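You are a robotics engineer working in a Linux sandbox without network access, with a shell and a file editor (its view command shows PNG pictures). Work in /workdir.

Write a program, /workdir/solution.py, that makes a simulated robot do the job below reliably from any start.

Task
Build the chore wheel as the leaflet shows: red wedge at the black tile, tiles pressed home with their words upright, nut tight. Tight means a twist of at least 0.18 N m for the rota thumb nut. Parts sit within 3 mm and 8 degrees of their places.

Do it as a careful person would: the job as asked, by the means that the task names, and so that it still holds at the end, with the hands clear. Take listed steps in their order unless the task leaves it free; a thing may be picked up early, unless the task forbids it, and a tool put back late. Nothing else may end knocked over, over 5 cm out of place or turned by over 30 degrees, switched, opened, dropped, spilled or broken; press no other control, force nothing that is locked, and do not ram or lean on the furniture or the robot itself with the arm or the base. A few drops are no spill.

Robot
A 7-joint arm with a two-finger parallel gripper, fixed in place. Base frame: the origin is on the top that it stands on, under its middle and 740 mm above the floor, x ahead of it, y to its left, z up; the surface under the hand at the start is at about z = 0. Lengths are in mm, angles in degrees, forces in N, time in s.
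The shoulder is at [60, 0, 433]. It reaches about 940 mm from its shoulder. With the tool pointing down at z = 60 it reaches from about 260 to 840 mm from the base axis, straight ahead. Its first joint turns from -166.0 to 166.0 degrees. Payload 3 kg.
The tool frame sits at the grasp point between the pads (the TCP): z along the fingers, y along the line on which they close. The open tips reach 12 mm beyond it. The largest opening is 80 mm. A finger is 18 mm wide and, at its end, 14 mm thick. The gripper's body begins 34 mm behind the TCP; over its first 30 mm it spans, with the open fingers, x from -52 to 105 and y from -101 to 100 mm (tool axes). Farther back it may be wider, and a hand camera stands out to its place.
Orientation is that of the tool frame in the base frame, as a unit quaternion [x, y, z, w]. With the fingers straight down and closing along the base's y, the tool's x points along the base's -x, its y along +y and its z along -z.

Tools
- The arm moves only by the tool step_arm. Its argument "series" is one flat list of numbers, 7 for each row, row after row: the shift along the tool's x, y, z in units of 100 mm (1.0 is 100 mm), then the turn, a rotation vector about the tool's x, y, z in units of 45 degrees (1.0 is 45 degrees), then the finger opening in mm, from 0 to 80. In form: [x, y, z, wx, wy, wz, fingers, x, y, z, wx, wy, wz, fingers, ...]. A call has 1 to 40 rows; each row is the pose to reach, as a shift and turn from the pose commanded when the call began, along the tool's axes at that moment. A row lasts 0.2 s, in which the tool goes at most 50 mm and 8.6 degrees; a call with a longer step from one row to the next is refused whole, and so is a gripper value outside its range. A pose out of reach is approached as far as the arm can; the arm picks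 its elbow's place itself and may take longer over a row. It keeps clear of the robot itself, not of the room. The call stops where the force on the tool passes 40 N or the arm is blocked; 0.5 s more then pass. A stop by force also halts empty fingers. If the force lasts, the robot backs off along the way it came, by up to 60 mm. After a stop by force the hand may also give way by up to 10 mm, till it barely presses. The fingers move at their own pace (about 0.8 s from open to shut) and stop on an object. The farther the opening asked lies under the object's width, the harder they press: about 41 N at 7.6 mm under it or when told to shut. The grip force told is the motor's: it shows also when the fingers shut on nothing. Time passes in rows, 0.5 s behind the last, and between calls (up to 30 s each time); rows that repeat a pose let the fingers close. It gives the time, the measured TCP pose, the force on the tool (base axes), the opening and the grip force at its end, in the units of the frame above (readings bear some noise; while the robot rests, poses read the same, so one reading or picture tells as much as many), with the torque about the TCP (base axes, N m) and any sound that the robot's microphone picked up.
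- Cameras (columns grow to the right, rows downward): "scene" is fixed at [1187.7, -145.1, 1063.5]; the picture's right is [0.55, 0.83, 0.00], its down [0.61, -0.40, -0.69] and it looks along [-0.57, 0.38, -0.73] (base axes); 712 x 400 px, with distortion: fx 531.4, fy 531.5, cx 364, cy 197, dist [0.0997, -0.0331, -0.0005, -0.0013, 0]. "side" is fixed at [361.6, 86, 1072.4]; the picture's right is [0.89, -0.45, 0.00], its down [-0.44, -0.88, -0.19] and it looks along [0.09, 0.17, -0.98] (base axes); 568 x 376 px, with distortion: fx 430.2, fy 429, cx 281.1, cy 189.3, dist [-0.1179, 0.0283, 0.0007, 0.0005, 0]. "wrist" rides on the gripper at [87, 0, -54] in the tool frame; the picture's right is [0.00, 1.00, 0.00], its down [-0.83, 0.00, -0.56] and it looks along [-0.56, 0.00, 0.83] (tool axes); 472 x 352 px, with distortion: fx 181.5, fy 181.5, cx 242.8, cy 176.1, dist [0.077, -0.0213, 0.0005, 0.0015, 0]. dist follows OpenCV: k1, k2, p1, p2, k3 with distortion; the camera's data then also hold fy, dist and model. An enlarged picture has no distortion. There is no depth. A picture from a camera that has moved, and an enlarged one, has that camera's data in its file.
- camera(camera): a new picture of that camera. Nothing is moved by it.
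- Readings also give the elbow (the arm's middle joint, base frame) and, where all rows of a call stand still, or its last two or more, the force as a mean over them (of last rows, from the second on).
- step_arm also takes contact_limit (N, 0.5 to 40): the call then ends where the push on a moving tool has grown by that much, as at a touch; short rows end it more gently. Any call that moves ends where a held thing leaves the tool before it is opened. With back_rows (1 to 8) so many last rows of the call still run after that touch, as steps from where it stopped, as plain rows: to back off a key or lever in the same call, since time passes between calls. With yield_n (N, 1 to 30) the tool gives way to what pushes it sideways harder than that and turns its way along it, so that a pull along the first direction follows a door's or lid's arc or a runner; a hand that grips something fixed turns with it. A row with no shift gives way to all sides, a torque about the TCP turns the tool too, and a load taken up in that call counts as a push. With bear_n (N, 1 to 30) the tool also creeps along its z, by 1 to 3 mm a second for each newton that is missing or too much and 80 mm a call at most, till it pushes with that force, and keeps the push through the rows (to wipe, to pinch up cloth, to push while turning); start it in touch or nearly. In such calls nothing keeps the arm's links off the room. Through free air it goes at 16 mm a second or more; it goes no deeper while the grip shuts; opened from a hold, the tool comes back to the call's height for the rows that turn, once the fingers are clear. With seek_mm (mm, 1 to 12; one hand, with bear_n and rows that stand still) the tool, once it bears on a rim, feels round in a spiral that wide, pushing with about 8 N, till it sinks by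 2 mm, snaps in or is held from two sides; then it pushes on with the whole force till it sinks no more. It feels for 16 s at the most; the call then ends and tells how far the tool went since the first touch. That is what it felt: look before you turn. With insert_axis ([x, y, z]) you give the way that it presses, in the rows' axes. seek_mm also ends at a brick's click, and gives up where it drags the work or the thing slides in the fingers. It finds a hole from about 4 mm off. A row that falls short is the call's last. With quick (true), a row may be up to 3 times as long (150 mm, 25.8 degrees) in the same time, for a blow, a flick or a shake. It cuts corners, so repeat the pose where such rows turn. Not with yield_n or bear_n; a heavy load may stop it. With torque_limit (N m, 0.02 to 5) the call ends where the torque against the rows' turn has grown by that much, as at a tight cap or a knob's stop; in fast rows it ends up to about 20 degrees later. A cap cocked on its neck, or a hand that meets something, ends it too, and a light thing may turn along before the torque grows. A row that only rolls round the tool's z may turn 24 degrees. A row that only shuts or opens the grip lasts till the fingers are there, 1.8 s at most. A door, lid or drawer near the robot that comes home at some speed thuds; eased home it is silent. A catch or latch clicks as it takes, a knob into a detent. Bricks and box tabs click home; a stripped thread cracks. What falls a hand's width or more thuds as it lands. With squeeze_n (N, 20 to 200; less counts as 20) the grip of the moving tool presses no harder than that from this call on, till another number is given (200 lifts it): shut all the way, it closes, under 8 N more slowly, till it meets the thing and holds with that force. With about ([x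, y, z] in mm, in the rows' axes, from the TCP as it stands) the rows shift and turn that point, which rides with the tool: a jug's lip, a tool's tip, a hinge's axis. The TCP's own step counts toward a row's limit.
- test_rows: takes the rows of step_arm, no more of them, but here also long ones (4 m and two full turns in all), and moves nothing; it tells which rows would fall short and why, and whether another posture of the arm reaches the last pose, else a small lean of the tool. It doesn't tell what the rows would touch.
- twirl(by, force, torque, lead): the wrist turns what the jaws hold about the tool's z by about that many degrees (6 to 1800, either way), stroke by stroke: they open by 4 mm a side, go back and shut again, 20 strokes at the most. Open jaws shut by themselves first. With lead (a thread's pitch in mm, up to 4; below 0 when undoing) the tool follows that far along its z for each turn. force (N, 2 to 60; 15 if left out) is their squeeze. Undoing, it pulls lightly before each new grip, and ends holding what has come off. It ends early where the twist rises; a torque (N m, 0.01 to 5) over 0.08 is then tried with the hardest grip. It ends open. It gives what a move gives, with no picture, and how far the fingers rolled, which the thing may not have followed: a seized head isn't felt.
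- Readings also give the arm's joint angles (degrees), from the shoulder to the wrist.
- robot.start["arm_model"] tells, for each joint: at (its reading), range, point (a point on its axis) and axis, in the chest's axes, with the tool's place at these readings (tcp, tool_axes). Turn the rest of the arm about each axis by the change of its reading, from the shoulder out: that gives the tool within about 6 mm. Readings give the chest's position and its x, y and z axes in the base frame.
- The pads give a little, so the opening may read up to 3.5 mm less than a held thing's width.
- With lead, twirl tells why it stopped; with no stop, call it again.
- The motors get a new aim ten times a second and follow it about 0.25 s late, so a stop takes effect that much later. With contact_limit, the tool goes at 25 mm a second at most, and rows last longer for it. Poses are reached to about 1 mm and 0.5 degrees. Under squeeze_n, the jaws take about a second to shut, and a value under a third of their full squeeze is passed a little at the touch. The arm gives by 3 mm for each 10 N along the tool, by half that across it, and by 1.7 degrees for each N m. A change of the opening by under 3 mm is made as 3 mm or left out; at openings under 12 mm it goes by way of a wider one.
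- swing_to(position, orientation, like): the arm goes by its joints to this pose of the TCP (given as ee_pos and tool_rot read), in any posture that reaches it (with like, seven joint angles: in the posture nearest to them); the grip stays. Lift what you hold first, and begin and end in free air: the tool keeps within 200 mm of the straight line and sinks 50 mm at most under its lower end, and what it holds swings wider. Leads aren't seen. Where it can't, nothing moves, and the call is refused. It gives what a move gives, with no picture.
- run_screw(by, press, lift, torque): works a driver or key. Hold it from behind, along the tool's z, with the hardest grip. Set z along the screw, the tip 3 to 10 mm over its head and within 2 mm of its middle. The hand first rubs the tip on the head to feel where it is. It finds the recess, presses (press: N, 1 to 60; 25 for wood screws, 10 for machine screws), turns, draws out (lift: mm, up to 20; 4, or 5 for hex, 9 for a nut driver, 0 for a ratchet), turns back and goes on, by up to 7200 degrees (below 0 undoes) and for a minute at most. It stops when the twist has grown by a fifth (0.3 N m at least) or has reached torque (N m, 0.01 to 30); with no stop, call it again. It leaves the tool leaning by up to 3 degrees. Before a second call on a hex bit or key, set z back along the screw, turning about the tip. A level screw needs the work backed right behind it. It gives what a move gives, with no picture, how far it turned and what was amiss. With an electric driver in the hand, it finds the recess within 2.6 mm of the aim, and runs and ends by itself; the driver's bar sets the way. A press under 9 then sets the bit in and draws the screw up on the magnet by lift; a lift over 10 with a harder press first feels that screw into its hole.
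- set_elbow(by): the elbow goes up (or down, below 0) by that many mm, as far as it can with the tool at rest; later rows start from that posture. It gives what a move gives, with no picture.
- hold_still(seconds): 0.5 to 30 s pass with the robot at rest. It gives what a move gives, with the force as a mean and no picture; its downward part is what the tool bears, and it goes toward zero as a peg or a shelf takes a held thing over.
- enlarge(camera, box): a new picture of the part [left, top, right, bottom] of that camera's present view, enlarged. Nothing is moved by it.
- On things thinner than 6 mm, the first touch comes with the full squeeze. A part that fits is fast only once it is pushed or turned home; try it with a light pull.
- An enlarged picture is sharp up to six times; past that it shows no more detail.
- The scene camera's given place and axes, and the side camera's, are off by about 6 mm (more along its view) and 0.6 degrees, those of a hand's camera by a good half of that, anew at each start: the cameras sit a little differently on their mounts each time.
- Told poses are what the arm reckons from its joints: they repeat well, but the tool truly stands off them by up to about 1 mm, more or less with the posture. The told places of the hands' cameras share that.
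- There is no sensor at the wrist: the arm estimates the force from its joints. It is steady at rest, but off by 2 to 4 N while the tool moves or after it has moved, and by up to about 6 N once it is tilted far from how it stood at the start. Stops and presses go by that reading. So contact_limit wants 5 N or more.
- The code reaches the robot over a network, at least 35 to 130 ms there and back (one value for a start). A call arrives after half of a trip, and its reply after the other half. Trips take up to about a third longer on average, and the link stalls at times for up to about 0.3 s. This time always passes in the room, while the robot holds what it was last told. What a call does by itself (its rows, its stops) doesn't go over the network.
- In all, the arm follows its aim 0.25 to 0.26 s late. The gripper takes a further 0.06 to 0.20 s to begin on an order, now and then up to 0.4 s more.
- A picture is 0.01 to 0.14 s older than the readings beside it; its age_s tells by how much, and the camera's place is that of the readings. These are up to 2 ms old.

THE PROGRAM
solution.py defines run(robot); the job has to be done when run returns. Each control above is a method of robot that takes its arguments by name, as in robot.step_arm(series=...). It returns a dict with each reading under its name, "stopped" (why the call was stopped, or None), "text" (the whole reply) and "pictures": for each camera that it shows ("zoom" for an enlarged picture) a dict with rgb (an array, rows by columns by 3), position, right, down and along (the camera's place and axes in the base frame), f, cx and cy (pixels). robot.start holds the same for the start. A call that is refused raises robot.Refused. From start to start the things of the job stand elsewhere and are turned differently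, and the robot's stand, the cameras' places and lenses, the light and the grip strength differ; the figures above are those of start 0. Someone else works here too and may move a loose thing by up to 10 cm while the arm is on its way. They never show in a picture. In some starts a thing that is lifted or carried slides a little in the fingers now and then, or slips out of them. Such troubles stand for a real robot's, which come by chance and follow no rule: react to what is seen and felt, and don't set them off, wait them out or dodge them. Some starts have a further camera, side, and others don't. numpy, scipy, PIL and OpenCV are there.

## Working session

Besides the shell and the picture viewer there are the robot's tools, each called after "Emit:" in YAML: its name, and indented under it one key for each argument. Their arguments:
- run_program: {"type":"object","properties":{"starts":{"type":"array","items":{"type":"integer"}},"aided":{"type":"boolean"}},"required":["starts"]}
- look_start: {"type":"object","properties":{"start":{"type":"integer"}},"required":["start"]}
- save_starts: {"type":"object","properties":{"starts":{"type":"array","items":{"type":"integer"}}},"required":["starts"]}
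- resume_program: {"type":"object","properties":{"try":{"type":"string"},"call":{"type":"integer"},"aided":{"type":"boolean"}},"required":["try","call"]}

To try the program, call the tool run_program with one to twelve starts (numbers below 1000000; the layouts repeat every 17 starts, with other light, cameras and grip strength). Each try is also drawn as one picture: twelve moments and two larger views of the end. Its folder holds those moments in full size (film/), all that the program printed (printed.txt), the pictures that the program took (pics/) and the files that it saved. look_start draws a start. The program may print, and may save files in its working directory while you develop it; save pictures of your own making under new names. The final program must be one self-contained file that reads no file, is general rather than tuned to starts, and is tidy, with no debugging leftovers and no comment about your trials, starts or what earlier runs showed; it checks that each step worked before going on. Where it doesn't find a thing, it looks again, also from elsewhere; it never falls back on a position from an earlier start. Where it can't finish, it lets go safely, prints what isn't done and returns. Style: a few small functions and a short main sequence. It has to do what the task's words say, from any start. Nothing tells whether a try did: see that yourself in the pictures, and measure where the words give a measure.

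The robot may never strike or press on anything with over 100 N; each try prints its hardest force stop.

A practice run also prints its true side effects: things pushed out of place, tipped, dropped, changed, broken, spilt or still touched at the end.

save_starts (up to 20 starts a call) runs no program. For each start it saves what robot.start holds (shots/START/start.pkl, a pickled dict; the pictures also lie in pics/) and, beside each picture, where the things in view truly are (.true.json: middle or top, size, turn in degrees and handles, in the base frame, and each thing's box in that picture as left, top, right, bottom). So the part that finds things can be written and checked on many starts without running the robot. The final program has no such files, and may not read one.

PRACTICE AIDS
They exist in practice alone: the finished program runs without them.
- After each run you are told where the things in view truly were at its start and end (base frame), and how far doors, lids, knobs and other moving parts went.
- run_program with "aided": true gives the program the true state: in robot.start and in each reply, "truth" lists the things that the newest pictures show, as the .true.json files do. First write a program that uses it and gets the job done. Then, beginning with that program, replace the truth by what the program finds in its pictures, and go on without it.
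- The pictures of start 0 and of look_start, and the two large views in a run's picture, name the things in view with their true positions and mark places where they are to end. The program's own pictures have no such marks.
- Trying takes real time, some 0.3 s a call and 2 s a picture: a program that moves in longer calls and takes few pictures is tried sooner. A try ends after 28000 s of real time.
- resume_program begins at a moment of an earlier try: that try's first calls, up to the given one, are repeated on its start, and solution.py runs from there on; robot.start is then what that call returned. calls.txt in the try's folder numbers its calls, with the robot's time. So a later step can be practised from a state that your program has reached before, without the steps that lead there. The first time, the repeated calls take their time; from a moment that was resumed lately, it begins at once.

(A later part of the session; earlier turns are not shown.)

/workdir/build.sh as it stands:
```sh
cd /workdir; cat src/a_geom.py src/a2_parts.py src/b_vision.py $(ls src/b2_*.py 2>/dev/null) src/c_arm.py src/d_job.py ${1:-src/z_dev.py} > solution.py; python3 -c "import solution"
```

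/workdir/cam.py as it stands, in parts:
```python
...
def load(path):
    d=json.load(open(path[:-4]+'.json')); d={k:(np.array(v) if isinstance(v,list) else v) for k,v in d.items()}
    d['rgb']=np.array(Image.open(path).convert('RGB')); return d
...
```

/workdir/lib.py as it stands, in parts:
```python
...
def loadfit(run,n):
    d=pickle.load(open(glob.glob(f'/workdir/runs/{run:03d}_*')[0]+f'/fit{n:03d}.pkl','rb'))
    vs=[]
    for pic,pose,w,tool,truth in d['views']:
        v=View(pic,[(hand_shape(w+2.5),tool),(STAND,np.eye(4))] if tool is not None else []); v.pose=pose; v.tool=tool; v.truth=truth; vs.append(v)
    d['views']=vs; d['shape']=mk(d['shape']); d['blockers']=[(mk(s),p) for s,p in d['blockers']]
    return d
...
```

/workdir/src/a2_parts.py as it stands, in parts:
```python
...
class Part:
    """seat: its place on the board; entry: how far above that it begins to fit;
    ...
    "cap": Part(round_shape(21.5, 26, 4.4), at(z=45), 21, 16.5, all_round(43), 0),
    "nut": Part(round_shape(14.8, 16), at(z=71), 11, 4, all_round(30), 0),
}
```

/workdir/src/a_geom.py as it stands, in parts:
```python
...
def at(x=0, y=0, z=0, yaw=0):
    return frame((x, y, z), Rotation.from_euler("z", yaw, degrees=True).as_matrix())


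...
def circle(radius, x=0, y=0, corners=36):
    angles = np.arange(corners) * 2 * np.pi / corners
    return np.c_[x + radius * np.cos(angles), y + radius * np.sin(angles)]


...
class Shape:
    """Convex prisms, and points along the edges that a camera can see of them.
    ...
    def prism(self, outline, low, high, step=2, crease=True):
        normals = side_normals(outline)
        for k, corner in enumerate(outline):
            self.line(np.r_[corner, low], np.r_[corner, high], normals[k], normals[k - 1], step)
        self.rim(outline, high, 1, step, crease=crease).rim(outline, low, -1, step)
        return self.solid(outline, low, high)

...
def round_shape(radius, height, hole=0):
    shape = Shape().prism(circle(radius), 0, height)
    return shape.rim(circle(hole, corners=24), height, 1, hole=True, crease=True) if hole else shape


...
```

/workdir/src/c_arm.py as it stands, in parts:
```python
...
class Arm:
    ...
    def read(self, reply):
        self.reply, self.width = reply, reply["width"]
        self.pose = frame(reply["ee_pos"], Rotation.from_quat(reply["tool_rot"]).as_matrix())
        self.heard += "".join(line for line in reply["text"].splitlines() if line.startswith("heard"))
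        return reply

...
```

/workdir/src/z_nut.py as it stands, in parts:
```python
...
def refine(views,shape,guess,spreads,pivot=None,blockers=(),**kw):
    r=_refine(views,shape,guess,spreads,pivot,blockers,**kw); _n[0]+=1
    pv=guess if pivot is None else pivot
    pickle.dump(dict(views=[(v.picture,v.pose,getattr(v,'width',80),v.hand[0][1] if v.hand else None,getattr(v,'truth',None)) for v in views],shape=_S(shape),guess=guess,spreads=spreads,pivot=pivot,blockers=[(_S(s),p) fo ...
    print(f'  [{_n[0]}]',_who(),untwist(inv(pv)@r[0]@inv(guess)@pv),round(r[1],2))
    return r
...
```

```bash
cd /workdir && cat src/d_job.py src/z_dev.py src/z_nut.py; cat lib.py v.py show.sh; ls; ls runs
```

```text
# ---------------------------------------------------------------- the job

CLEAR = 100
NUT_RESTS = [(100, 55), (-100, 55), (100, 105), (-100, 105)]
PITCH, TIGHT = 1.25, 0.3


def pivot_at(pose, point):
    return frame(apply(pose, np.array(point, float)))


def strain(pose):
    """How awkward the wrist's turn is at this pose of the tool."""
    _, bearing, _, yaw = polar(pose)
    return max(0, abs(yaw - bearing - 45) - 100) / 10 + abs(wrap(yaw - bearing)) / 200


class Job:
    """What is known of the board, the wheel's spin on it, and the loose, held and built parts."""

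    def __init__(self, robot):
        self.robot, self.arm = robot, Arm(robot)
        self.board, self.spin, self.loose, self.built, self.held = None, 0, {}, [], None

    def seat(self, name):
        return self.board @ at(yaw=0 if "tile" in name else self.spin) @ PARTS[name].seat

    def assembly(self, names=None):
        """The board with what is built on it, or just the named parts, in the board's frame."""
        shape = Shape().add(BOARD, np.eye(4)) if names is None else Shape()
        for name in self.built if names is None else names:
            shape.add(PARTS[name].shape, inv(self.board) @ self.seat(name))
        return shape

    def in_hand(self, name):
        return [] if self.held is None else [(PARTS[name].shape, self.arm.pose @ self.held)]

    def travel(self, goal, height=130):
        self.arm.go(route(self.arm.aim, goal, height))

    # ------------------------------------------------------------ measuring

    def calibrate(self):
        """Finds the board's pose and the camera's true place on the hand, from several sides."""
        arm, views = self.arm, []
        bearing = polar(self.board)[1]
        for turn, lean, height in ((0, 25, 190), (-75, 5, 190), (-20, 0, 115), (70, 10, 130), (150, 5, 170)):
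            self.travel(tool_at(self.board[:3, 3] + [0, 0, height], bearing + turn, lean), 130 if views else 320)
            views.append(arm.look())

        def poses_for(values):
            board = self.board @ twist(values[:6])
            return [view.pose @ inv(view.pose @ twist(values[6:])) @ board for view in views]

        values, support = fit(views, BOARD, poses_for, [3, 3, 0.25, 0.05, 0.05, 1, 3, 3, 4, 0.3, 0.3, 0.3],
                              shares=(1, 0.6, 0.3, 0.15, 0, 0, 0))
        if support < 0.5:
            raise Trouble("the board was not made out")
        self.board, arm.camera = self.board @ twist(values[:6]), arm.camera @ twist(values[6:])

    def see_held(self, name):
        """Measures how the part sits in the fingers: as it did, unless it fits much better elsewhere."""
        arm, part = self.arm, PARTS[name]
        if arm.width < 8:
            raise Trouble("it is not in the fingers")
        guess, blockers = arm.pose @ self.held, [(self.assembly(), self.board)]
        for margin in (7, 25):
            views = [arm.look(apply(guess, part.corners(margin)))]
            pose, support = refine(views, part.shape, guess, [0.4, 0.8, 0.4, 0.5, 0.7, 0.7], arm.pose, blockers)
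            slid, rival = refine(views, part.shape, guess, margin * np.array([.25, .1, .3, .15, .5, .5]), arm.pose, blockers)
            if max(support, rival) > 0.6:
                self.held = inv(arm.pose) @ (slid if rival > support + 0.07 else pose)
                return
        raise Trouble("it was not made out in the fingers")

    def see_board(self, name, views):
        """Measures the board anew, most of all at this part's seat, and the spin of the wheel."""
        part, blockers = PARTS[name], self.in_hand(name)
        pivot = pivot_at(self.seat(name), (*part.handle, part.entry))
        wheel = [n for n in self.built if n == "disc" or "wedge" in n]
        fixed = Shape().add(BOARD, np.eye(4)).add(self.assembly([n for n in self.built if "tile" in n]), np.eye(4))
        board, support = refine(views, fixed, self.board, [3, 3, 1, 0.15, 0.15, 1.5], pivot,
                                blockers + [(self.assembly(wheel + self.built[8:]), self.board)])
        if support < 0.5:
            raise Trouble("the board was not made out")
        self.board = board
        if wheel:
            pose, _ = refine(views, self.assembly(wheel), board, [0.4, 0.4, 0.4, 0.2, 0.2, 6],
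                             pivot_at(board, (0, 0, 40)), blockers + [(self.assembly(self.built[8:]), board)])
            self.spin += yaw_of(inv(board) @ pose)
            return pose @ inv(self.board @ at(yaw=yaw_of(inv(board) @ pose)))
        return np.eye(4)

    def seat_view(self, name):
        part, seat = PARTS[name], self.seat(name)
        points = PARTS["disc"].corners(4) if "wedge" in name else part.corners(15)
        return self.arm.look(np.vstack([apply(raised(seat, z), points) for z in (0, part.entry)]))

    # ------------------------------------------------------------ picking up

    def clearance(self, pose, opening, skip):
        points = apply(pose, hand_points(opening))
        things = [(self.assembly(), self.board)] + [(PARTS[n].shape, p) for n, p in self.loose.items() if n != skip]
        return min(STAND.distance(points) - 4, *(shape.distance(apply(inv(place), points)) for shape, place in things))

    def choose_grasp(self, name):
        """The tool's pose on the part and the part's width there: clear of all else, and within reach."""
        part, start, options = PARTS[name], self.loose[name], []
        for lean in (42, 47) if name == "spacer" else (0, 20, 33, 40, 47):
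            drop = 12 * np.cos(np.radians(lean)) + 8.3 * np.sin(np.radians(lean))
            for k, (yaw, width) in enumerate(part.grips):
                grasp = tool_at((*part.handle, part.tips + drop), yaw, lean)
                room = self.clearance(start @ grasp, width + 10, name)
                eyes = [(pose @ self.arm.camera)[:3, 3] for pose in (start @ grasp, way_up(start @ grasp, 110)[-1])]
                hidden = [STAND.hides(apply(start, part.corners()), eye, 0).mean() for eye in eyes]
                cost = lean / 20 + strain(start @ grasp) + max(0, 8 - room) / 2 + hidden[0] + 8 * hidden[1]
                cost += 6 * (name == "nut" and lean > 0)
                if part.period == 360:
                    goal = self.seat(name) @ grasp
                    cost += strain(goal) / 2 + 10 * (self.clearance(goal, width + 8, name) < 0) + (k > 1) * width / 8
                if room > 0:
                    options.append((cost, len(options), grasp, width))
        for _, _, grasp, width in sorted(options):
            way = route(self.arm.aim, start @ grasp, 130)
            if part.period == 360:
                way += route(way[-1], self.seat(name) @ grasp, 130)
            if self.arm.reaches(way):
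                return grasp, width
        raise Trouble("no way to take hold of it")

    def pick(self, name):
        arm, part = self.arm, PARTS[name]
        grasp, width = self.choose_grasp(name)
        arm.opening = 80
        self.travel(way_up(self.loose[name] @ grasp, 110)[-1])
        views = [arm.look(apply(self.loose[name], part.corners(16)))]
        pose, support = refine(views, part.shape, self.loose[name], [4, 4, 0.5, 0.1, 0.1, 4])
        if support < 0.6:
            raise Trouble("it is not where it was")
        self.loose[name], arm.opening = pose, width + 11
        arm.go(straight(arm.aim, backed(pose @ grasp, 55), backed(pose @ grasp, 25), step=15))
        arm.feel(pose @ grasp, 4)
        arm.follow([arm.aim], settle=2)
        views.append(arm.look(apply(pose, part.corners(7))))
        pose, support = refine(views, part.shape, pose, [1, 1, 0.4, 0.1, 0.1, 1])
        self.loose[name] = pose
        arm.grip(0)
        if abs(arm.width - width + 1) > 4:
            raise Trouble("the fingers missed it")
        self.held = inv(arm.pose) @ self.loose.pop(name)

    # ------------------------------------------------------------ putting in place

    def choose_turn(self, name, places):
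        """The best place, turned as the part's symmetry allows, to bring the held part to."""
        part, options = PARTS[name], []
        for number, place in enumerate(places):
            for turn in np.arange(0, 360, part.period or 15):
                goal = place @ at(yaw=turn) @ inv(self.held)
                room = self.clearance(goal, self.arm.width + 8, name)
                away = abs(wrap(yaw_of(goal) - yaw_of(self.board) - 90)) if tilt_of(goal) > 10 else 180
                options.append((strain(goal) + max(0, 6 - room) / 2 + max(0, 80 - away) / 40, number, turn))
        for _, number, turn in sorted(options):
            goal = places[number] @ at(yaw=turn) @ inv(self.held)
            hover = raised(goal, CLEAR - places[number][2, 3])
            if self.arm.reaches(route(self.arm.aim, hover, hover[2, 3]) + straight(hover, goal)):
                return number, at(yaw=turn)
        raise Trouble("no way to its place")

    def height(self, name):
        """How far the held part's underside is above its seat, at its highest."""
        underside = PARTS[name].corners()
        underside = underside[underside[:, 2] < 1] * (1 if PARTS[name].period == 360 else 0)
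        return apply(inv(self.seat(name)) @ self.arm.pose @ self.held, underside)[:, 2].max()

    def bring(self, name):
        """Carries the held part to just above where it begins to fit."""
        arm, part = self.arm, PARTS[name]
        _, turn = self.choose_turn(name, [self.seat(name)])
        play = np.eye(4)

        def tool(height, out=0):
            return play @ self.seat(name) @ at(0, out, height) @ turn @ inv(self.held)

        out = 5 if "wedge" in name else 0
        high = tool(CLEAR - part.seat[2, 3], out)
        self.travel(high, high[2, 3])
        play = self.see_board(name, [arm.look()])
        if part.period == 360:
            arm.go(straight(arm.aim, tool(part.entry + 28, out), step=15))
        self.see_held(name)
        play = self.see_board(name, [arm.look(), self.seat_view(name)])
        arm.go(straight(arm.aim, tool(part.entry + 6, out), step=10)
               + straight(tool(part.entry + 6, out), tool(part.entry + 3), step=2), within=0.45)

    def sink(self, name, to, step, limit):
        self.arm.feel(raised(self.arm.pose, to - self.height(name)), step, limit)

    def insert(self, name):
        """Lowers the held part into its seat, feeling for the way in where it catches."""
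        arm, part = self.arm, PARTS[name]
        self.sink(name, part.entry - 6, 1.2, 7)
        self.see_held(name)
        if self.height(name) > part.entry - 2.2:
            down = (arm.pose[:3, :3].T @ [0, 0, -1]).tolist()
            arm.follow([arm.aim], settle=1, bear_n=9, seek_mm=3, insert_axis=down)
            self.see_held(name)
        if self.height(name) > 6:
            self.sink(name, 4, 4, 12)
        self.sink(name, -3, 1.5, 9)
        if self.height(name) > 5:
            raise Trouble("it does not go in")

    def press(self):
        """Pushes down till the tile snaps home."""
        for limit in (22, 34):
            if "snap" not in self.arm.heard:
                self.arm.follow(straight(self.arm.aim, raised(self.arm.aim, -14), step=1.2), contact_limit=limit)

    def let_go(self, rise=60):
        arm = self.arm
        arm.grip(arm.width + 10)
        self.held = None
        arm.follow([raised(arm.aim, 4)], settle=0)
        arm.go([raised(arm.aim, rise - 4)], within=12)

    def check(self, name):
        """Looks whether the part has stayed in its seat."""
        arm, part = self.arm, PARTS[name]
        arm.grip(80)
        views = [arm.look(), self.seat_view(name)]
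        self.see_board(name, views)
        seat = self.seat(name)
        pose, support = refine(views, part.shape, seat, [1, 1, 2, 3, 3, 3], seat @ at(*part.handle),
                               [(self.assembly(), self.board)])
        self.built.append(name)

    def place(self, name):
        self.arm.heard = ""
        self.bring(name)
        self.insert(name)
        if "tile" in name:
            self.press()
        self.let_go()
        self.check(name)

    def stand_nut(self):
        """Puts the nut down on the board, where it can be taken from straight above."""
        rests = [self.board @ at(x, y, BOARD_TOP) for x, y in NUT_RESTS]
        number, turn = self.choose_turn("nut", rests)
        goal = rests[number] @ turn @ inv(self.held)
        self.travel(raised(goal, 12))
        self.arm.feel(raised(goal, -3), 1.5)
        self.loose["nut"] = rests[number]
        self.let_go()

    def screw_on(self):
        arm = self.arm
        self.bring("nut")
        self.sink("nut", 6, 1.2, 7)
        self.see_held("nut")


np.set_printoptions(precision=2,suppress=True,linewidth=200)
NAMES={'nylon spacer':'spacer','rota disc':'disc','hub cap':'cap','red room wedge':'red wedge','yellow room wedge':'yellow wedge','blue room wedge':'blue wedge','rota thumb nut':'nut','black bins tile':'black tile','green floors tile':'green tile','purple bath tile':'purple tile'}
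import pickle, sys
_n=[0]; _job=[None]
def _who(k=2):
    f=sys._getframe(k); out=[]
    while f and len(out)<3 and f.f_code.co_name!='run':
        if not f.f_code.co_name.startswith('_'): out.append(f.f_code.co_name)
        f=f.f_back
    return '<'.join(out)
def _S(s): return (s.solids,s.edges)
_refine=refine
def refine(views,shape,guess,spreads,pivot=None,blockers=(),**kw):
    r=_refine(views,shape,guess,spreads,pivot,blockers,**kw); _n[0]+=1
    pv=guess if pivot is None else pivot
    pickle.dump(dict(views=[(v.picture,v.pose,getattr(v,'width',80),v.hand[0][1] if v.hand else None,getattr(v,'truth',None)) for v in views],shape=_S(shape),guess=guess,spreads=spreads,pivot=pivot,blockers=[(_S(s),p) for s,p in blockers],kw=kw,result=r),open(f'fit{_n[0]:03d}.pkl','wb'))
    print(f'  [{_n[0]}]',_who(),untwist(inv(pv)@r[0]@inv(guess)@pv),round(r[1],2))
    return r
_look=Arm.look
def _look2(self,*a,**k):
    v=_look(self,*a,**k); v.width=self.width; v.truth=_truth[0]; return v
Arm.look=_look2
_read=Arm.read
def _read2(self,reply):
    _read(self,reply); job=_job[0]; who=_who()
    if job and not who.startswith('look'):
        extra=[l for l in reply['text'].split('\n') if l.split(':')[0] not in ('clock','ee_pos','tool_rot','force','wrist_torque','width','grasp_force','joint angles','elbow','chest position','chest axes','mean force') and not l.startswith('joints allow')]
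        rel=''
        if job.held is not None and getattr(job,'now',None):
            part=PARTS[job.now]; H=at(*part.handle); rel=untwist(inv(job.seat(job.now)@H)@self.pose@job.held@H)
        if extra or not who.startswith('follow<go') or (len(rel) and norm(rel[:2])<2 and rel[2]<part.entry+5):
            print('   ',who.replace('follow<',''),rel,'F',reply['force'],'w',reply['width'],' | '.join(extra)[:260].replace('the force on the tool changed by as much as was asked; the commanded pose now lies on the row\'s line, as far along as the tool got','touch'))
    return reply
Arm.read=_read2
_cg=Job.choose_grasp
def _cg2(self,name):
    self.now=name; g,w=_cg(self,name); print(name,'grasp yaw',round(yaw_of(g)),'lean',round(tilt_of(g)),w,polar(self.loose[name]@g),'t',self.arm.reply['clock']); return g,w
Job.choose_grasp=_cg2
_truth=[None]
class _R:
    def __init__(s,r): s.r=r
    def __getattr__(s,k): return getattr(s.r,k)
    def enlarge(s,**k):
        x=s.r.enlarge(**k); _truth[0]=x.get('truth'); return x
def _pose(t):
    return at(*t['centre'][:2],t.get('foot_top_z',[0])[0],t.get('yaw',0))@at(0,-40.2 if 'wedge' in t['name'] else -20 if 'board' in t['name'] else 0)
def _find(job,name,near):
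    arm=job.arm; arm.opening=80
    job.travel(tool_at((*near[:2],170),polar(frame(near))[1]+20,20)); v=arm.look()
    for t in v.truth:
        if NAMES.get(t['name'])==name: job.loose[name]=_pose(t); print('found',t)
def run(robot):
    robot=_R(robot)
    job=Job(robot); arm=job.arm; _job[0]=job
    for t in robot.start['truth']:
        if t['name']=='rota board': job.board=_pose(t)
        if t['name'] in NAMES: job.loose[NAMES[t['name']]]=_pose(t)
    c=arm.camera; b=job.board; job.calibrate(); print('calib',untwist(inv(b)@job.board),untwist(inv(c)@arm.camera))
    for name in PARTS:
        for attempt in range(4):
            try:
                job.pick(name)
                if name=='nut':
                    if tilt_of(job.held)>8:
                        job.stand_nut(); job.pick('nut')
                    job.screw_on()
                else: job.place(name); print('spin',round(job.spin,2))
                break
            except Trouble as e:
                print('TROUBLE',name,e)
                near=(arm.pose if job.held is not None else job.loose[name])[:3,3]
                job.let_go(30); _find(job,name,near)
    pickle.dump((job.board,job.spin,job.held,arm.camera,arm.aim),open('state.pkl','wb'))


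np.set_printoptions(precision=2,suppress=True,linewidth=200)
NAMES={'nylon spacer':'spacer','rota disc':'disc','hub cap':'cap','red room wedge':'red wedge','yellow room wedge':'yellow wedge','blue room wedge':'blue wedge','rota thumb nut':'nut','black bins tile':'black tile','green floors tile':'green tile','purple bath tile':'purple tile'}
import pickle, sys
_n=[0]; _job=[None]
def _who(k=2):
    f=sys._getframe(k); out=[]
    while f and len(out)<3 and f.f_code.co_name!='run':
        if not f.f_code.co_name.startswith('_'): out.append(f.f_code.co_name)
        f=f.f_back
    return '<'.join(out)
def _S(s): return (s.solids,s.edges)
_refine=refine
def refine(views,shape,guess,spreads,pivot=None,blockers=(),**kw):
    r=_refine(views,shape,guess,spreads,pivot,blockers,**kw); _n[0]+=1
    pv=guess if pivot is None else pivot
    pickle.dump(dict(views=[(v.picture,v.pose,getattr(v,'width',80),v.hand[0][1] if v.hand else None,getattr(v,'truth',None)) for v in views],shape=_S(shape),guess=guess,spreads=spreads,pivot=pivot,blockers=[(_S(s),p) for s,p in blockers],kw=kw,result=r),open(f'fit{_n[0]:03d}.pkl','wb'))
    print(f'  [{_n[0]}]',_who(),untwist(inv(pv)@r[0]@inv(guess)@pv),round(r[1],2))
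    return r
_look=Arm.look
def _look2(self,*a,**k):
    v=_look(self,*a,**k); v.width=self.width; v.truth=_truth[0]; return v
Arm.look=_look2
_read=Arm.read
def _read2(self,reply):
    _read(self,reply); job=_job[0]; who=_who()
    if job and not who.startswith('look'):
        extra=[l for l in reply['text'].split('\n') if l.split(':')[0] not in ('clock','ee_pos','tool_rot','force','wrist_torque','width','grasp_force','joint angles','elbow','chest position','chest axes','mean force') and not l.startswith('joints allow')]
        rel=''
        if job.held is not None and getattr(job,'now',None):
            part=PARTS[job.now]; H=at(*part.handle); rel=untwist(inv(job.seat(job.now)@H)@self.pose@job.held@H)
        if extra or not who.startswith('follow<go') or (len(rel) and norm(rel[:2])<2 and rel[2]<part.entry+5):
            print('   ',who.replace('follow<',''),rel,'F',reply['force'],'w',reply['width'],' | '.join(extra)[:600].replace('the force on the tool changed by as much as was asked; the commanded pose now lies on the row\'s line, as far along as the tool got','touch'))
    return reply
Arm.read=_read2
_cg=Job.choose_grasp
def _cg2(self,name):
    self.now=name; g,w=_cg(self,name); print(name,'grasp yaw',round(yaw_of(g)),'lean',round(tilt_of(g)),w,polar(self.loose[name]@g),'t',self.arm.reply['clock']); return g,w
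Job.choose_grasp=_cg2
_truth=[None]
class _R:
    def __init__(s,r): s.r=r
    def __getattr__(s,k): return getattr(s.r,k)
    def enlarge(s,**k):
        x=s.r.enlarge(**k); _truth[0]=x.get('truth'); return x
def _pose(t):
    return at(*t['centre'][:2],t.get('foot_top_z',[0])[0],t.get('yaw',0))@at(0,-40.2 if 'wedge' in t['name'] else -20 if 'board' in t['name'] else 0)
def _find(job,name,near):
    arm=job.arm; arm.opening=80
    job.travel(tool_at((*near[:2],170),polar(frame(near))[1]+20,20)); v=arm.look()
    for t in v.truth:
        if NAMES.get(t['name'])==name: job.loose[name]=_pose(t); print('found',t)
def run(robot):
    robot=_R(robot)
    robot.start=dict(robot.start)
    print([k for k in robot.start])
    r=robot.hold_still(seconds=0.5); r['pictures']=robot.camera(camera='wrist')['pictures']; robot.start=r
    job=Job(robot); arm=job.arm; _job[0]=job
    job.board=np.array([[0.9973314177499676, 0.07297374455510457, 0.00220811558716783, 384.2539360094145], [-0.07297806208602735, 0.9973316550443218, 0.0019422411597458974, 295.2905314804829], [-0.002060490962823546, -0.0020982021258751727, 0.9999956759530672, 0.03753837429906692], [0.0, 0.0, 0.0, 1.0]]); job.spin=-1.2348666654572789; arm.camera=np.array([[-0.0010031077431459769, -0.8270760866766024, -0.5621656256145271, 90.1585774031005], [0.9999873937061794, 0.0019979575289629896, -0.004686213229768348, -1.0757041275970316], [0.004939028487811251, -0.5621633294046662, 0.8270638953976029, -56.44386139864095], [0.0, 0.0, 0.0, 1.0]])
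    job.built=list(PARTS)[:9]; job.loose['nut']=at(105,238,4)
    job.pick('nut')
    if tilt_of(job.held)>8:
        job.stand_nut(); job.pick('nut')
    job.screw_on()
    for k in range(4):
        r=arm.read(robot.twirl(by=720,force=15,torque=0.3,lead=1.25)); arm.aim=arm.pose
        print(r['ee_pos'],r['wrist_torque'],r['clock'])
        arm.look(apply(job.seat('nut'),PARTS['nut'].corners(25))); print([t for t in _truth[0] if 'nut' in t['name']])
import numpy as np, pickle, glob, time, cv2
from PIL import Image
np.set_printoptions(precision=2,suppress=True,linewidth=200)
for f in ['a_geom','a2_parts','b_vision']+[g[4:-3] for g in sorted(glob.glob('src/b2_*.py'))]+['c_arm']: exec(compile(open(f'/workdir/src/{f}.py').read(),f,'exec'))
def mk(s):
    o=Shape(); o.solids,o.edges=s
    if o.edges.shape[1]<14: o.edges=np.c_[o.edges,0*o.edges[:,0]]
    return o
def loadfit(run,n):
    d=pickle.load(open(glob.glob(f'/workdir/runs/{run:03d}_*')[0]+f'/fit{n:03d}.pkl','rb'))
    vs=[]
    for pic,pose,w,tool,truth in d['views']:
        v=View(pic,[(hand_shape(w+2.5),tool),(STAND,np.eye(4))] if tool is not None else []); v.pose=pose; v.tool=tool; v.truth=truth; vs.append(v)
    d['views']=vs; d['shape']=mk(d['shape']); d['blockers']=[(mk(s),p) for s,p in d['blockers']]
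    return d
def draw(v,shape,pose,blockers=(),size=(708,528),gain=1):
    im=cv2.resize(v.rgb,size,interpolation=cv2.INTER_CUBIC); k=np.array(size)/v.rgb.shape[1::-1]
    if gain!=1: im=(255*(im/255.)**(1/gain)).astype(np.uint8)
    pts,ac=v.outline(shape,pose,blockers)
    if len(pts):
        px=v.pixels(pts,pose); m,o=v.edges_across(px,ac,6); q=(m*np.exp(-.5*(o/1.5)**2)).max(1)
        for u,qq in zip(px,q): cv2.circle(im,tuple(np.round((u+.5)*k-.5).astype(int).tolist()),1,(0,255,0) if qq>.4 else (255,0,255),-1)
    return im
def sheet(ims,out='/tmp/m.jpg',cols=2):
    ims=list(ims)
    while len(ims)%cols: ims.append(0*ims[0])
    Image.fromarray(np.vstack([np.hstack(ims[i:i+cols]) for i in range(0,len(ims),cols)])).save(out,quality=88)

from scipy.optimize import minimize
def score_dims(make,x,items):
    sh=make(*x); tot=[]; poses=[]
    for v,p,sp,bl in items:
        q,s=refine([v],sh,p,sp,None,bl,shares=(.3,0,0)); tot.append(s); poses.append(q)
    return np.array(tot),poses
# v.py run n[:view] ...   draws recorded fits
from lib import *
import sys
run=int(sys.argv[1]); ims=[]
for a in sys.argv[2:]:
    n,*k=a.split(':'); d=loadfit(run,int(n))
    for v in ([d['views'][int(k[0])]] if k else d['views']):
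        im=draw(v,d['shape'],d['result'][0],d['blockers'],gain=1.4); cv2.putText(im,a,(5,20),0,.7,(255,255,0),2); ims.append(im)
sheet(ims)
# show.sh run from-pattern [lines]
grep -v -E 'let_go|grip<|feel<pick|^    pick' runs/$1*/printed.txt | sed 's/<place//; s/<bring//; s/stopped in row//; s/; the commanded pose is now the measured one//' | sed -n "/$2/,\$p" | cut -c1-${4:-170} | head -${3:-100}
base.txt
build.sh
cam.py
fitdev.py
lib.py
mont.py
pics
runs
shots
show.sh
solution.py
src
start0
t1.py
t2.py
t20.py
t21.py
t22.py
t23.py
t24.py
t25.py
t26.py
t3.py
t4.py
t5.py
t6.py
t7.py
t8.py
t9.py
v.py
x4.pkl
006_start4
009_start4
010_start2
011_start2
012_start2
013_start2
014_start0
015_start0
016_start0
```

```bash
cd /workdir && cat runs/016_start0/printed.txt | cut -c1-260; python3 v.py 16 1 2:1 3
```

```text
['stopped', 'text', 'clock', 'ee_pos', 'tool_rot', 'force', 'wrist_torque', 'width', 'grasp_force', 'joint angles', 'elbow', 'chest position', 'chest axes', '1.24 times; it has an f, cx and cy of its own', 'truth', 'pictures', 'arm_model']
nut grasp yaw 75 lean 47 30 [242.22  79.29  22.25  75.  ] t 404.7
  [1] pick [ 0.24  0.81 -0.02 -0.01  0.04 -1.34] 0.78
    feel<pick  F [1.8, -2.8, 0.3] w 40.9 
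    pick  F [1.8, -2.9, 0.1] w 40.9 
  [2] pick [-0.29  0.27 -1.03 -0.03  0.03  0.25] 0.72
    grip<pick  F [1.7, -2.8, 0.4] w 28.7 
    feel<stand_nut [ 99.13  57.32 -53.66  -0.09  -0.02 -73.66] F [-0.6, -1.5, 1.6] w 28.7 stopped in row 10: touch
    feel<stand_nut [ 99.14  57.23 -53.66  -0.09  -0.02 -73.66] F [-0.7, -1.3, 1.5] w 28.7 stopped in row 2: touch
    grip<let_go [ 99.14  57.23 -53.76  -0.09  -0.02 -73.66] F [-0.3, -1.0, 1.0] w 38.6 
    let_go<stand_nut  F [-0.6, -1.1, 1.9] w 38.6 
nut grasp yaw 45 lean 0 30 [548.49  38.7   33.72  40.82] t 431.6
  [3] pick [ 0.01  0.52 -1.   -0.03  0.   -0.47] 0.6
Traceback (most recent call last):
  File "solution.py", line 865, in run
    job.stand_nut(); job.pick('nut')
                     ~~~~~~~~^^^^^^^
  File "solution.py", line 679, in pick
    raise Trouble("it is not where it was")
<run_path>.Trouble: it is not where it was
```

View /tmp/m.jpg

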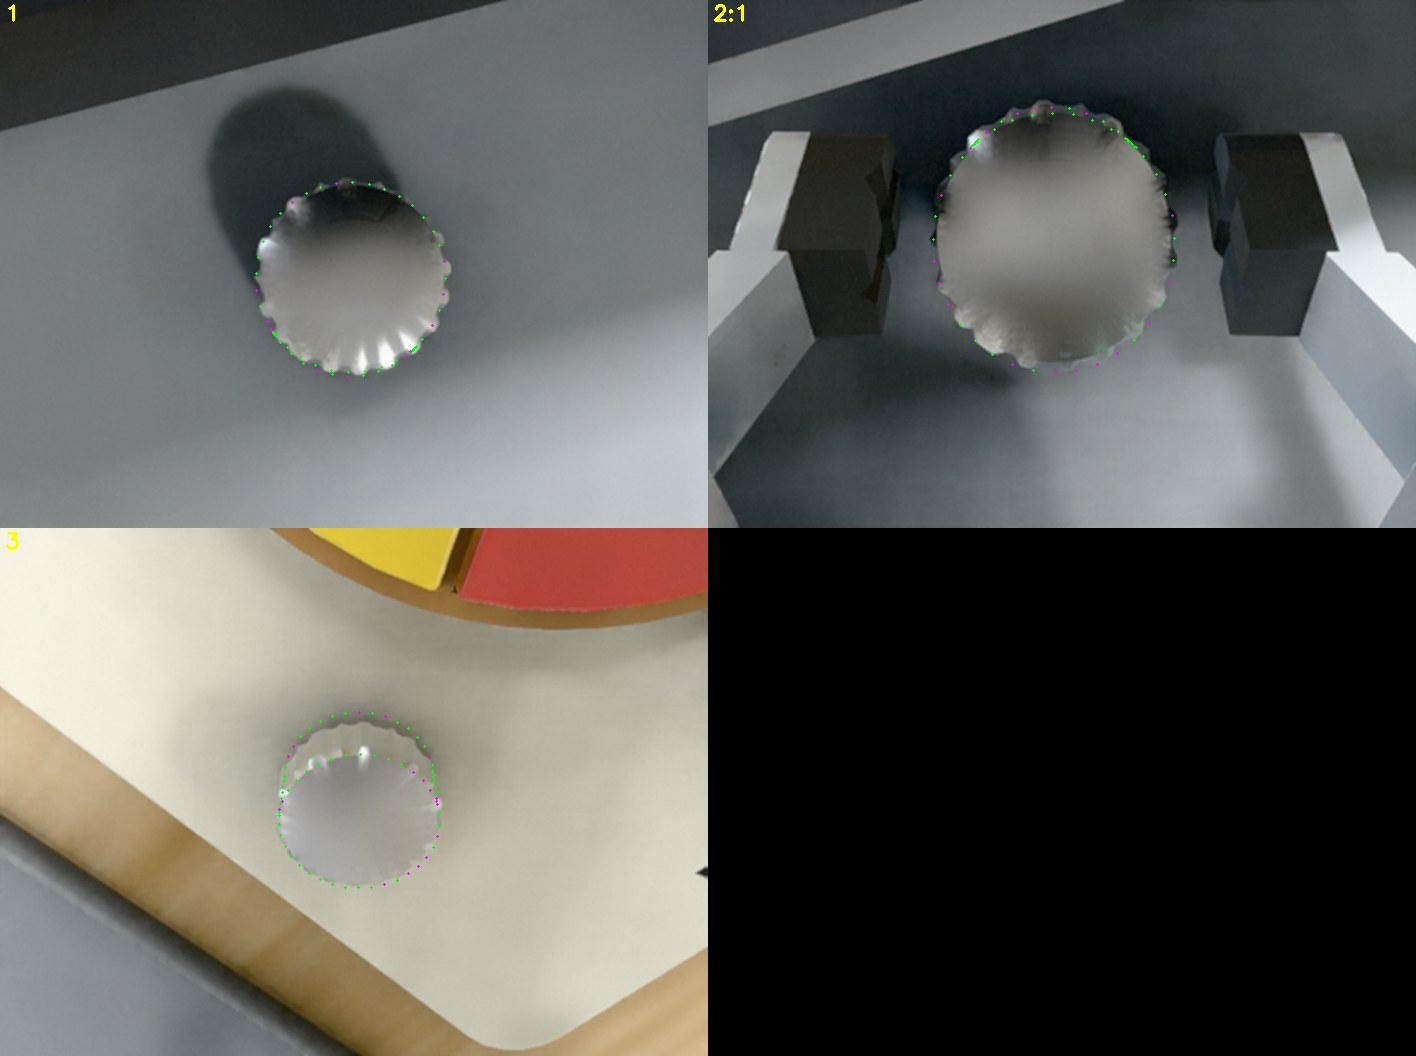

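```bash
cd /workdir && cat > t27.py <<'E'
from lib import *
ds=[loadfit(16,n) for n in (1,2,3)]
for r in (14.4,14.7,15.0):
  for low in (0,2,3,4,5,6):
    sh=Shape().prism(circle(r),low,16)
    print(r,low,[ (round(s,2),(p[:3,3]-d['guess'][:3,3]).round(1).tolist()) for d in ds for p,s in [refine(d['views'],sh,d['guess'],d['spreads'])]])
E
python3 t27.py; python3 - <<'E'
import json
for t in json.load(open('/workdir/shots/0/pics/000_side.true.json'))['things']:
    if 'nut' in t['name'] or 'cap' in t['name']: print(t)
E
ls runs/006_start4/pics | head -50; ls pics
```

```text
14.4 0 [(np.float64(0.75), [0.2, 1.3, 1.0]), (np.float64(0.7), [-0.5, 0.2, -0.1]), (np.float64(0.64), [-0.3, -0.1, -0.1])]
14.4 2 [(np.float64(0.76), [0.2, 1.3, 1.0]), (np.float64(0.7), [-0.4, 0.2, -0.2]), (np.float64(0.62), [-0.4, -0.2, 0.0])]
14.4 3 [(np.float64(0.8), [0.2, 1.2, 0.8]), (np.float64(0.71), [-0.4, 0.2, -0.2]), (np.float64(0.69), [-0.1, 0.1, -0.4])]
14.4 4 [(np.float64(0.79), [0.1, 1.3, 0.9]), (np.float64(0.69), [-0.4, 0.2, -0.2]), (np.float64(0.72), [-0.4, -0.2, 0.0])]
14.4 5 [(np.float64(0.75), [0.1, 1.3, 1.0]), (np.float64(0.7), [-0.4, 0.2, -0.3]), (np.float64(0.68), [-0.7, -0.5, 0.4])]
14.4 6 [(np.float64(0.79), [0.2, 1.3, 1.0]), (np.float64(0.71), [-0.4, 0.2, -0.3]), (np.float64(0.62), [-1.1, -0.7, 0.7])]
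14.7 0 [(np.float64(0.79), [0.1, 1.2, -0.2]), (np.float64(0.73), [-0.4, 0.3, -0.8]), (np.float64(0.62), [0.2, 0.4, -1.0])]
14.7 2 [(np.float64(0.79), [0.1, 1.2, -0.2]), (np.float64(0.74), [-0.3, 0.3, -0.9]), (np.float64(0.58), [-0.9, -0.8, 0.2])]
14.7 3 [(np.float64(0.8), [0.0, 1.1, -0.3]), (np.float64(0.74), [-0.3, 0.3, -0.9]), (np.float64(0.67), [0.5, 0.7, -1.4])]
14.7 4 [(np.float64(0.81), [0.0, 1.1, -0.3]), (np.float64(0.74), [-0.3, 0.3, -0.9]), (np.float64(0.69), [0.2, 0.4, -1.0])]
14.7 5 [(np.float64(0.81), [0.1, 1.1, -0.3]), (np.float64(0.75), [-0.3, 0.3, -0.9]), (np.float64(0.67), [-0.3, 0.0, -0.5])]
14.7 6 [(np.float64(0.81), [0.0, 1.1, -0.3]), (np.float64(0.75), [-0.3, 0.3, -0.9]), (np.float64(0.68), [-1.1, -0.9, 0.4])]
15.0 0 [(np.float64(0.79), [-0.0, 0.7, 0.1]), (np.float64(0.7), [-0.5, -0.4, -0.4]), (np.float64(0.56), [0.1, 0.8, -1.0])]
15.0 2 [(np.float64(0.78), [-0.1, 0.7, 0.1]), (np.float64(0.71), [-0.5, -0.4, -0.4]), (np.float64(0.63), [-0.9, -0.4, -0.2])]
15.0 3 [(np.float64(0.78), [0.1, 0.6, -0.3]), (np.float64(0.7), [-0.5, -0.4, -0.5]), (np.float64(0.63), [-1.1, -0.6, 0.0])]
15.0 4 [(np.float64(0.8), [-0.0, 0.7, 0.1]), (np.float64(0.71), [-0.5, -0.4, -0.4]), (np.float64(0.62), [-1.4, -0.8, 0.3])]
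15.0 5 [(np.float64(0.8), [0.0, 0.7, -0.1]), (np.float64(0.71), [-0.5, -0.4, -0.5]), (np.float64(0.63), [-1.4, -0.9, 0.5])]
15.0 6 [(np.float64(0.79), [-0.0, 0.7, 0.1]), (np.float64(0.71), [-0.5, -0.4, -0.5]), (np.float64(0.7), [-0.8, -0.3, -0.3])]
{'name': 'hub cap', 'centre': [37.0, 238.0, 17.0], 'size': [43.0, 43.0, 26.0], 'yaw': 180.0, 'tilt': 0, 'foot_top_z': [4.0, 30.0], 'box': [127, 263, 147, 279]}
{'name': 'rota thumb nut', 'centre': [105.0, 238.0, 12.0], 'size': [30.0, 30.0, 16.0], 'yaw': 180.0, 'tilt': 0, 'foot_top_z': [4.0, 20.0], 'box': [156, 253, 169, 265]}
000_scene.json
000_scene.png
000_side.json
000_side.png
000_wrist.json
000_wrist.png
002_wrist.json
002_wrist.png
005_wrist.json
005_wrist.png
006_wrist.json
006_wrist.png
007_zoom.json
007_zoom.png
008_wrist.json
008_wrist.png
009_zoom.json
009_zoom.png
011_wrist.json
011_wrist.png
012_wrist.json
012_wrist.png
013_zoom.json
013_zoom.png
014_wrist.json
014_wrist.png
015_zoom.json
015_zoom.png
018_wrist.json
018_wrist.png
019_wrist.json
019_wrist.png
020_zoom.json
020_zoom.png
021_wrist.json
021_wrist.png
022_zoom.json
022_zoom.png
026_wrist.json
026_wrist.png
027_wrist.json
027_wrist.png
028_zoom.json
028_zoom.png
029_wrist.json
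029_wrist.png
030_zoom.json
030_zoom.png
034_wrist.json
034_wrist.png
a.png
b.png
c.png
d.png
```

```bash
cd /workdir && python3 - <<'E'
s=open('src/a2_parts.py').read()
s=s.replace('Part(round_shape(14.8, 16), at(z=71)','Part(Shape().prism(circle(14.5), 4, 16).prism(circle(8), 0, 4, 6), at(z=71)')
open('src/a2_parts.py','w').write(s)
s=open('src/d_job.py').read()
s=s.replace('''[4, 4, 0.5, 0.1, 0.1, 4])
        if support < 0.6:''','''[4, 4, 0.5, 0.1, 0.1, 4])
        if support < 0.5:''').replace("if max(support, rival) > 0.6:","if max(support, rival) > 0.5:")
open('src/d_job.py','w').write(s)
E
./build.sh src/z_nut.py; sh build.sh src/z_nut.py; tail -5 runs/016_start0/calls.txt | cut -c1-200
```

```text
310 430.0 s step_arm
311 431.6 s step_arm
312 432.7 s test_rows
313 438.3 s step_arm
314 438.3 s enlargebash: ./build.sh: Permission denied
```

Emit:
resume_program:
  try: "014_start0"
  call: 294
  aided: true

```text
start 0: the program ran to its end; ended at 632 s after 44 calls; force stops 0; side effects: none; picture: runs/017_start0/film.png
truly, at the start (base frame, mm): rota board middle [387.0, 317.0, 41.0], turned -4.0 degrees; nylon spacer middle [173.0, 238.0, 9.0], turned 180.0 degrees; rota disc middle [105.0, 365.0, 23.0], turned 0.0 degrees; hub cap middle [37.0, 238.0, 17.0], turned 180.0 degrees; red room wedge middle [629.0, 241.0, 17.0], turned -4.0 degrees; yellow room wedge middle [640.0, 403.0, 17.0], turned -4.0 degrees; blue room wedge middle [635.0, 322.0, 17.0], turned -4.0 degrees; rota thumb nut middle [105.0, 238.0, 12.0], turned 180.0 degrees; black bins tile middle [739.0, 228.0, 13.0], turned 86.0 degrees; green floors tile middle [750.0, 400.0, 13.0], turned 86.0 degrees; purple bath tile middle [745.0, 314.0, 13.0],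 turned 86.0 degrees
truly, at the end (base frame, mm): rota board middle [386.0, 315.0, 41.0], turned -4.0 degrees; rota disc middle [385.0, 295.0, 47.0], turned -6.0 degrees; hub cap middle [385.0, 296.0, 58.0], turned 115.0 degrees; red room wedge middle [388.0, 334.0, 46.0], turned -6.0 degrees; yellow room wedge middle [417.0, 271.0, 46.0], turned -126.0 degrees; blue room wedge middle [348.0, 278.0, 46.0], turned 114.0 degrees; rota thumb nut middle [385.0, 295.0, 79.0], turned -55.0 degrees; black bins tile middle [392.0, 392.0, 27.0], turned -5.0 degrees; green floors tile middle [473.0, 218.0, 27.0], turned -4.0 degrees; purple bath tile middle [285.0, 232.0, 27.0], turned -4.0 degrees; grey disc tray middle [105.0, 320.0, 6.0], turned 0.0 degrees; grey piece tray middle [675.0, 319.0, 6.0], turned -4.0 degrees; chore wheel leaflet middle [364.0, 619.0, 133.0], turned 1.0 degrees; blue network plug middle [718.0, 496.0, 7.0], turned -157.0 degrees; blue network plug middle [758.0, 496.0, 7.0], turned 29.0 degrees
, -2.5, 0.3] w 38.6 
nut grasp yaw 45 lean 0 30 [548.49  38.7   33.72  40.82] t 431.2
  [3] pick [-0.01  0.27 -0.03 -0.02  0.01  1.08] 0.71
    feel<pick  F [-0.8, -1.4, 2.5] w 40.9 
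    pick  F [-0.6, -1.4, 2.4] w 40.9 
  [4] pick [ 0.4   0.25 -0.69 -0.04  0.   -0.14] 0.74
    grip<pick  F [-0.6, -1.5, 2.3] w 29.4 
  [5] see_board<bring<screw_on [ 0.34  0.06  0.29 -0.06 -0.03 -0.08] 0.8
  [6] see_board<bring<screw_on [-0.54 -0.55  0.41  0.14 -0.05  0.11] 0.71
  [7] see_held<bring<screw_on [-0.19  0.31  0.06  0.29  0.04 -0.01] 0.81
  [8] see_held<bring<screw_on [-0.75  0.36  0.44  0.85 -0.24 -0.91] 0.82
  [9] see_board<bring<screw_on [-0.26  0.14  0.04 -0.03 -0.05  0.07] 0.79
  [10] see_board<bring<screw_on [-0.37 -0.63  0.49  0.2  -0.06 -0.04] 0.73
    go<bring [-0.83 -0.98 14.15  0.15  0.22  0.07] F [-0.2, -1.9, 1.1] w 29.4 
    go<bring [-0.73 -0.97 14.25  0.15  0.22  0.07] F [-0.3, -1.9, 1.2] w 29.4 
    feel<sink [-0.33 -0.92  9.35  0.15  0.22  0.07] F [-0.5, -1.7, 1.7] w 29.4 stopped in row 7: touch
    feel<sink [-0.33 -0.92  9.25  0.15  0.22  0.07] F [-0.5, -2.5, 2.3] w 29.4 stopped in row 3: touch
  [11] see_held<screw_on [-0.33  0.27  0.21  0.32 -0.09  0.06] 0.73
  [12] see_held<screw_on [-0.76  0.25  0.48  0.41 -0.32 -2.43] 0.73
     [-0.03  0.74  6.25  0.2   0.03 -0.72] F [-1.5, -0.9, 1.7] w 45.5 fingers rolled: 720.0 | strokes: 6
[384.0, 295.4, 94.4] [-0.02, -0.02, 0.0] 507.6
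[{'name': 'rota thumb nut', 'centre': [384.0, 295.0, 85.0], 'size': [30.0, 30.0, 16.0], 'yaw': 94.0, 'tilt': 0, 'foot_top_z': [76.0, 93.0]}]
     [ 0.24  0.7   1.96  0.61  0.23 -1.19] F [-0.4, -1.6, 1.2] w 45.5 fingers rolled: 720.0 | strokes: 6
[384.3, 295.2, 90.1] [0.16, 0.15, 0.06] 561.2
[{'name': 'rota thumb nut', 'centre': [385.0, 295.0, 82.0], 'size': [30.0, 30.0, 16.0], 'yaw': 92.0, 'tilt': 0, 'foot_top_z': [74.0, 90.0]}]
     [ 0.4   0.15 -0.04  0.71  0.28 -2.28] F [-0.2, -1.2, 1.4] w 45.9 fingers rolled: 720.0 | strokes: 6
[384.4, 294.6, 88.1] [-0.02, -0.05, 0.02] 615.2
[{'name': 'rota thumb nut', 'centre': [385.0, 295.0, 79.0], 'size': [30.0, 30.0, 16.0], 'yaw': 84.0, 'tilt': 0, 'foot_top_z': [71.0, 88.0]}]
     [  0.93  -1.    -0.47  -0.27   1.31 -82.68] F [0.4, -1.4, 0.3] w 44.9 fingers rolled: 102.0 | strokes: 3 | stopped: the twist at the wrist rose to the torque asked for
[384.6, 294.8, 87.7] [0.03, 0.08, 0.06] 632.0
[{'name': 'rota thumb nut', 'centre': [385.0, 295.0, 79.0], 'size': [30.0, 30.0, 16.0], 'yaw': -55.0, 'tilt': 0, 'foot_top_z': [71.0, 87.0]}]
```

```bash
cd /workdir; ls runs | tail -3; cat runs/017_start0/printed.txt | cut -c1-240 | tail -22; ls runs/017_start0 runs/017_start0/pics | head -60
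```

```text
015_start0
016_start0
017_start0
  [7] see_held<bring<screw_on [-0.19  0.31  0.06  0.29  0.04 -0.01] 0.81
  [8] see_held<bring<screw_on [-0.75  0.36  0.44  0.85 -0.24 -0.91] 0.82
  [9] see_board<bring<screw_on [-0.26  0.14  0.04 -0.03 -0.05  0.07] 0.79
  [10] see_board<bring<screw_on [-0.37 -0.63  0.49  0.2  -0.06 -0.04] 0.73
    go<bring [-0.83 -0.98 14.15  0.15  0.22  0.07] F [-0.2, -1.9, 1.1] w 29.4 
    go<bring [-0.73 -0.97 14.25  0.15  0.22  0.07] F [-0.3, -1.9, 1.2] w 29.4 
    feel<sink [-0.33 -0.92  9.35  0.15  0.22  0.07] F [-0.5, -1.7, 1.7] w 29.4 stopped in row 7: touch
    feel<sink [-0.33 -0.92  9.25  0.15  0.22  0.07] F [-0.5, -2.5, 2.3] w 29.4 stopped in row 3: touch
  [11] see_held<screw_on [-0.33  0.27  0.21  0.32 -0.09  0.06] 0.73
  [12] see_held<screw_on [-0.76  0.25  0.48  0.41 -0.32 -2.43] 0.73
     [-0.03  0.74  6.25  0.2   0.03 -0.72] F [-1.5, -0.9, 1.7] w 45.5 fingers rolled: 720.0 | strokes: 6
[384.0, 295.4, 94.4] [-0.02, -0.02, 0.0] 507.6
[{'name': 'rota thumb nut', 'centre': [384.0, 295.0, 85.0], 'size': [30.0, 30.0, 16.0], 'yaw': 94.0, 'tilt': 0, 'foot_top_z': [76.0, 93.0]}]
     [ 0.24  0.7   1.96  0.61  0.23 -1.19] F [-0.4, -1.6, 1.2] w 45.5 fingers rolled: 720.0 | strokes: 6
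[384.3, 295.2, 90.1] [0.16, 0.15, 0.06] 561.2
[{'name': 'rota thumb nut', 'centre': [385.0, 295.0, 82.0], 'size': [30.0, 30.0, 16.0], 'yaw': 92.0, 'tilt': 0, 'foot_top_z': [74.0, 90.0]}]
     [ 0.4   0.15 -0.04  0.71  0.28 -2.28] F [-0.2, -1.2, 1.4] w 45.9 fingers rolled: 720.0 | strokes: 6
[384.4, 294.6, 88.1] [-0.02, -0.05, 0.02] 615.2
[{'name': 'rota thumb nut', 'centre': [385.0, 295.0, 79.0], 'size': [30.0, 30.0, 16.0], 'yaw': 84.0, 'tilt': 0, 'foot_top_z': [71.0, 88.0]}]
     [  0.93  -1.    -0.47  -0.27   1.31 -82.68] F [0.4, -1.4, 0.3] w 44.9 fingers rolled: 102.0 | strokes: 3 | stopped: the twist at the wrist rose to the torque asked for
[384.6, 294.8, 87.7] [0.03, 0.08, 0.06] 632.0
[{'name': 'rota thumb nut', 'centre': [385.0, 295.0, 79.0], 'size': [30.0, 30.0, 16.0], 'yaw': -55.0, 'tilt': 0, 'foot_top_z': [71.0, 87.0]}]
runs/017_start0:
calls.txt
film
film.png
fit001.pkl
fit002.pkl
fit003.pkl
fit004.pkl
fit005.pkl
fit006.pkl
fit007.pkl
fit008.pkl
fit009.pkl
fit010.pkl
fit011.pkl
fit012.pkl
pics
printed.txt
solution.py

runs/017_start0/pics:
333_zoom.json
333_zoom.png
335_wrist.json
335_wrist.png
338_zoom.json
338_zoom.png
342_zoom.json
342_zoom.png
354_zoom.json
354_zoom.png
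358_zoom.json
358_zoom.png
362_zoom.json
362_zoom.png
363_zoom.json
363_zoom.png
364_zoom.json
364_zoom.png
365_zoom.json
365_zoom.png
371_zoom.json
371_zoom.png
374_zoom.json
374_zoom.png
377_zoom.json
377_zoom.png
380_zoom.json
380_zoom.png
382_zoom.json
382_zoom.png
```

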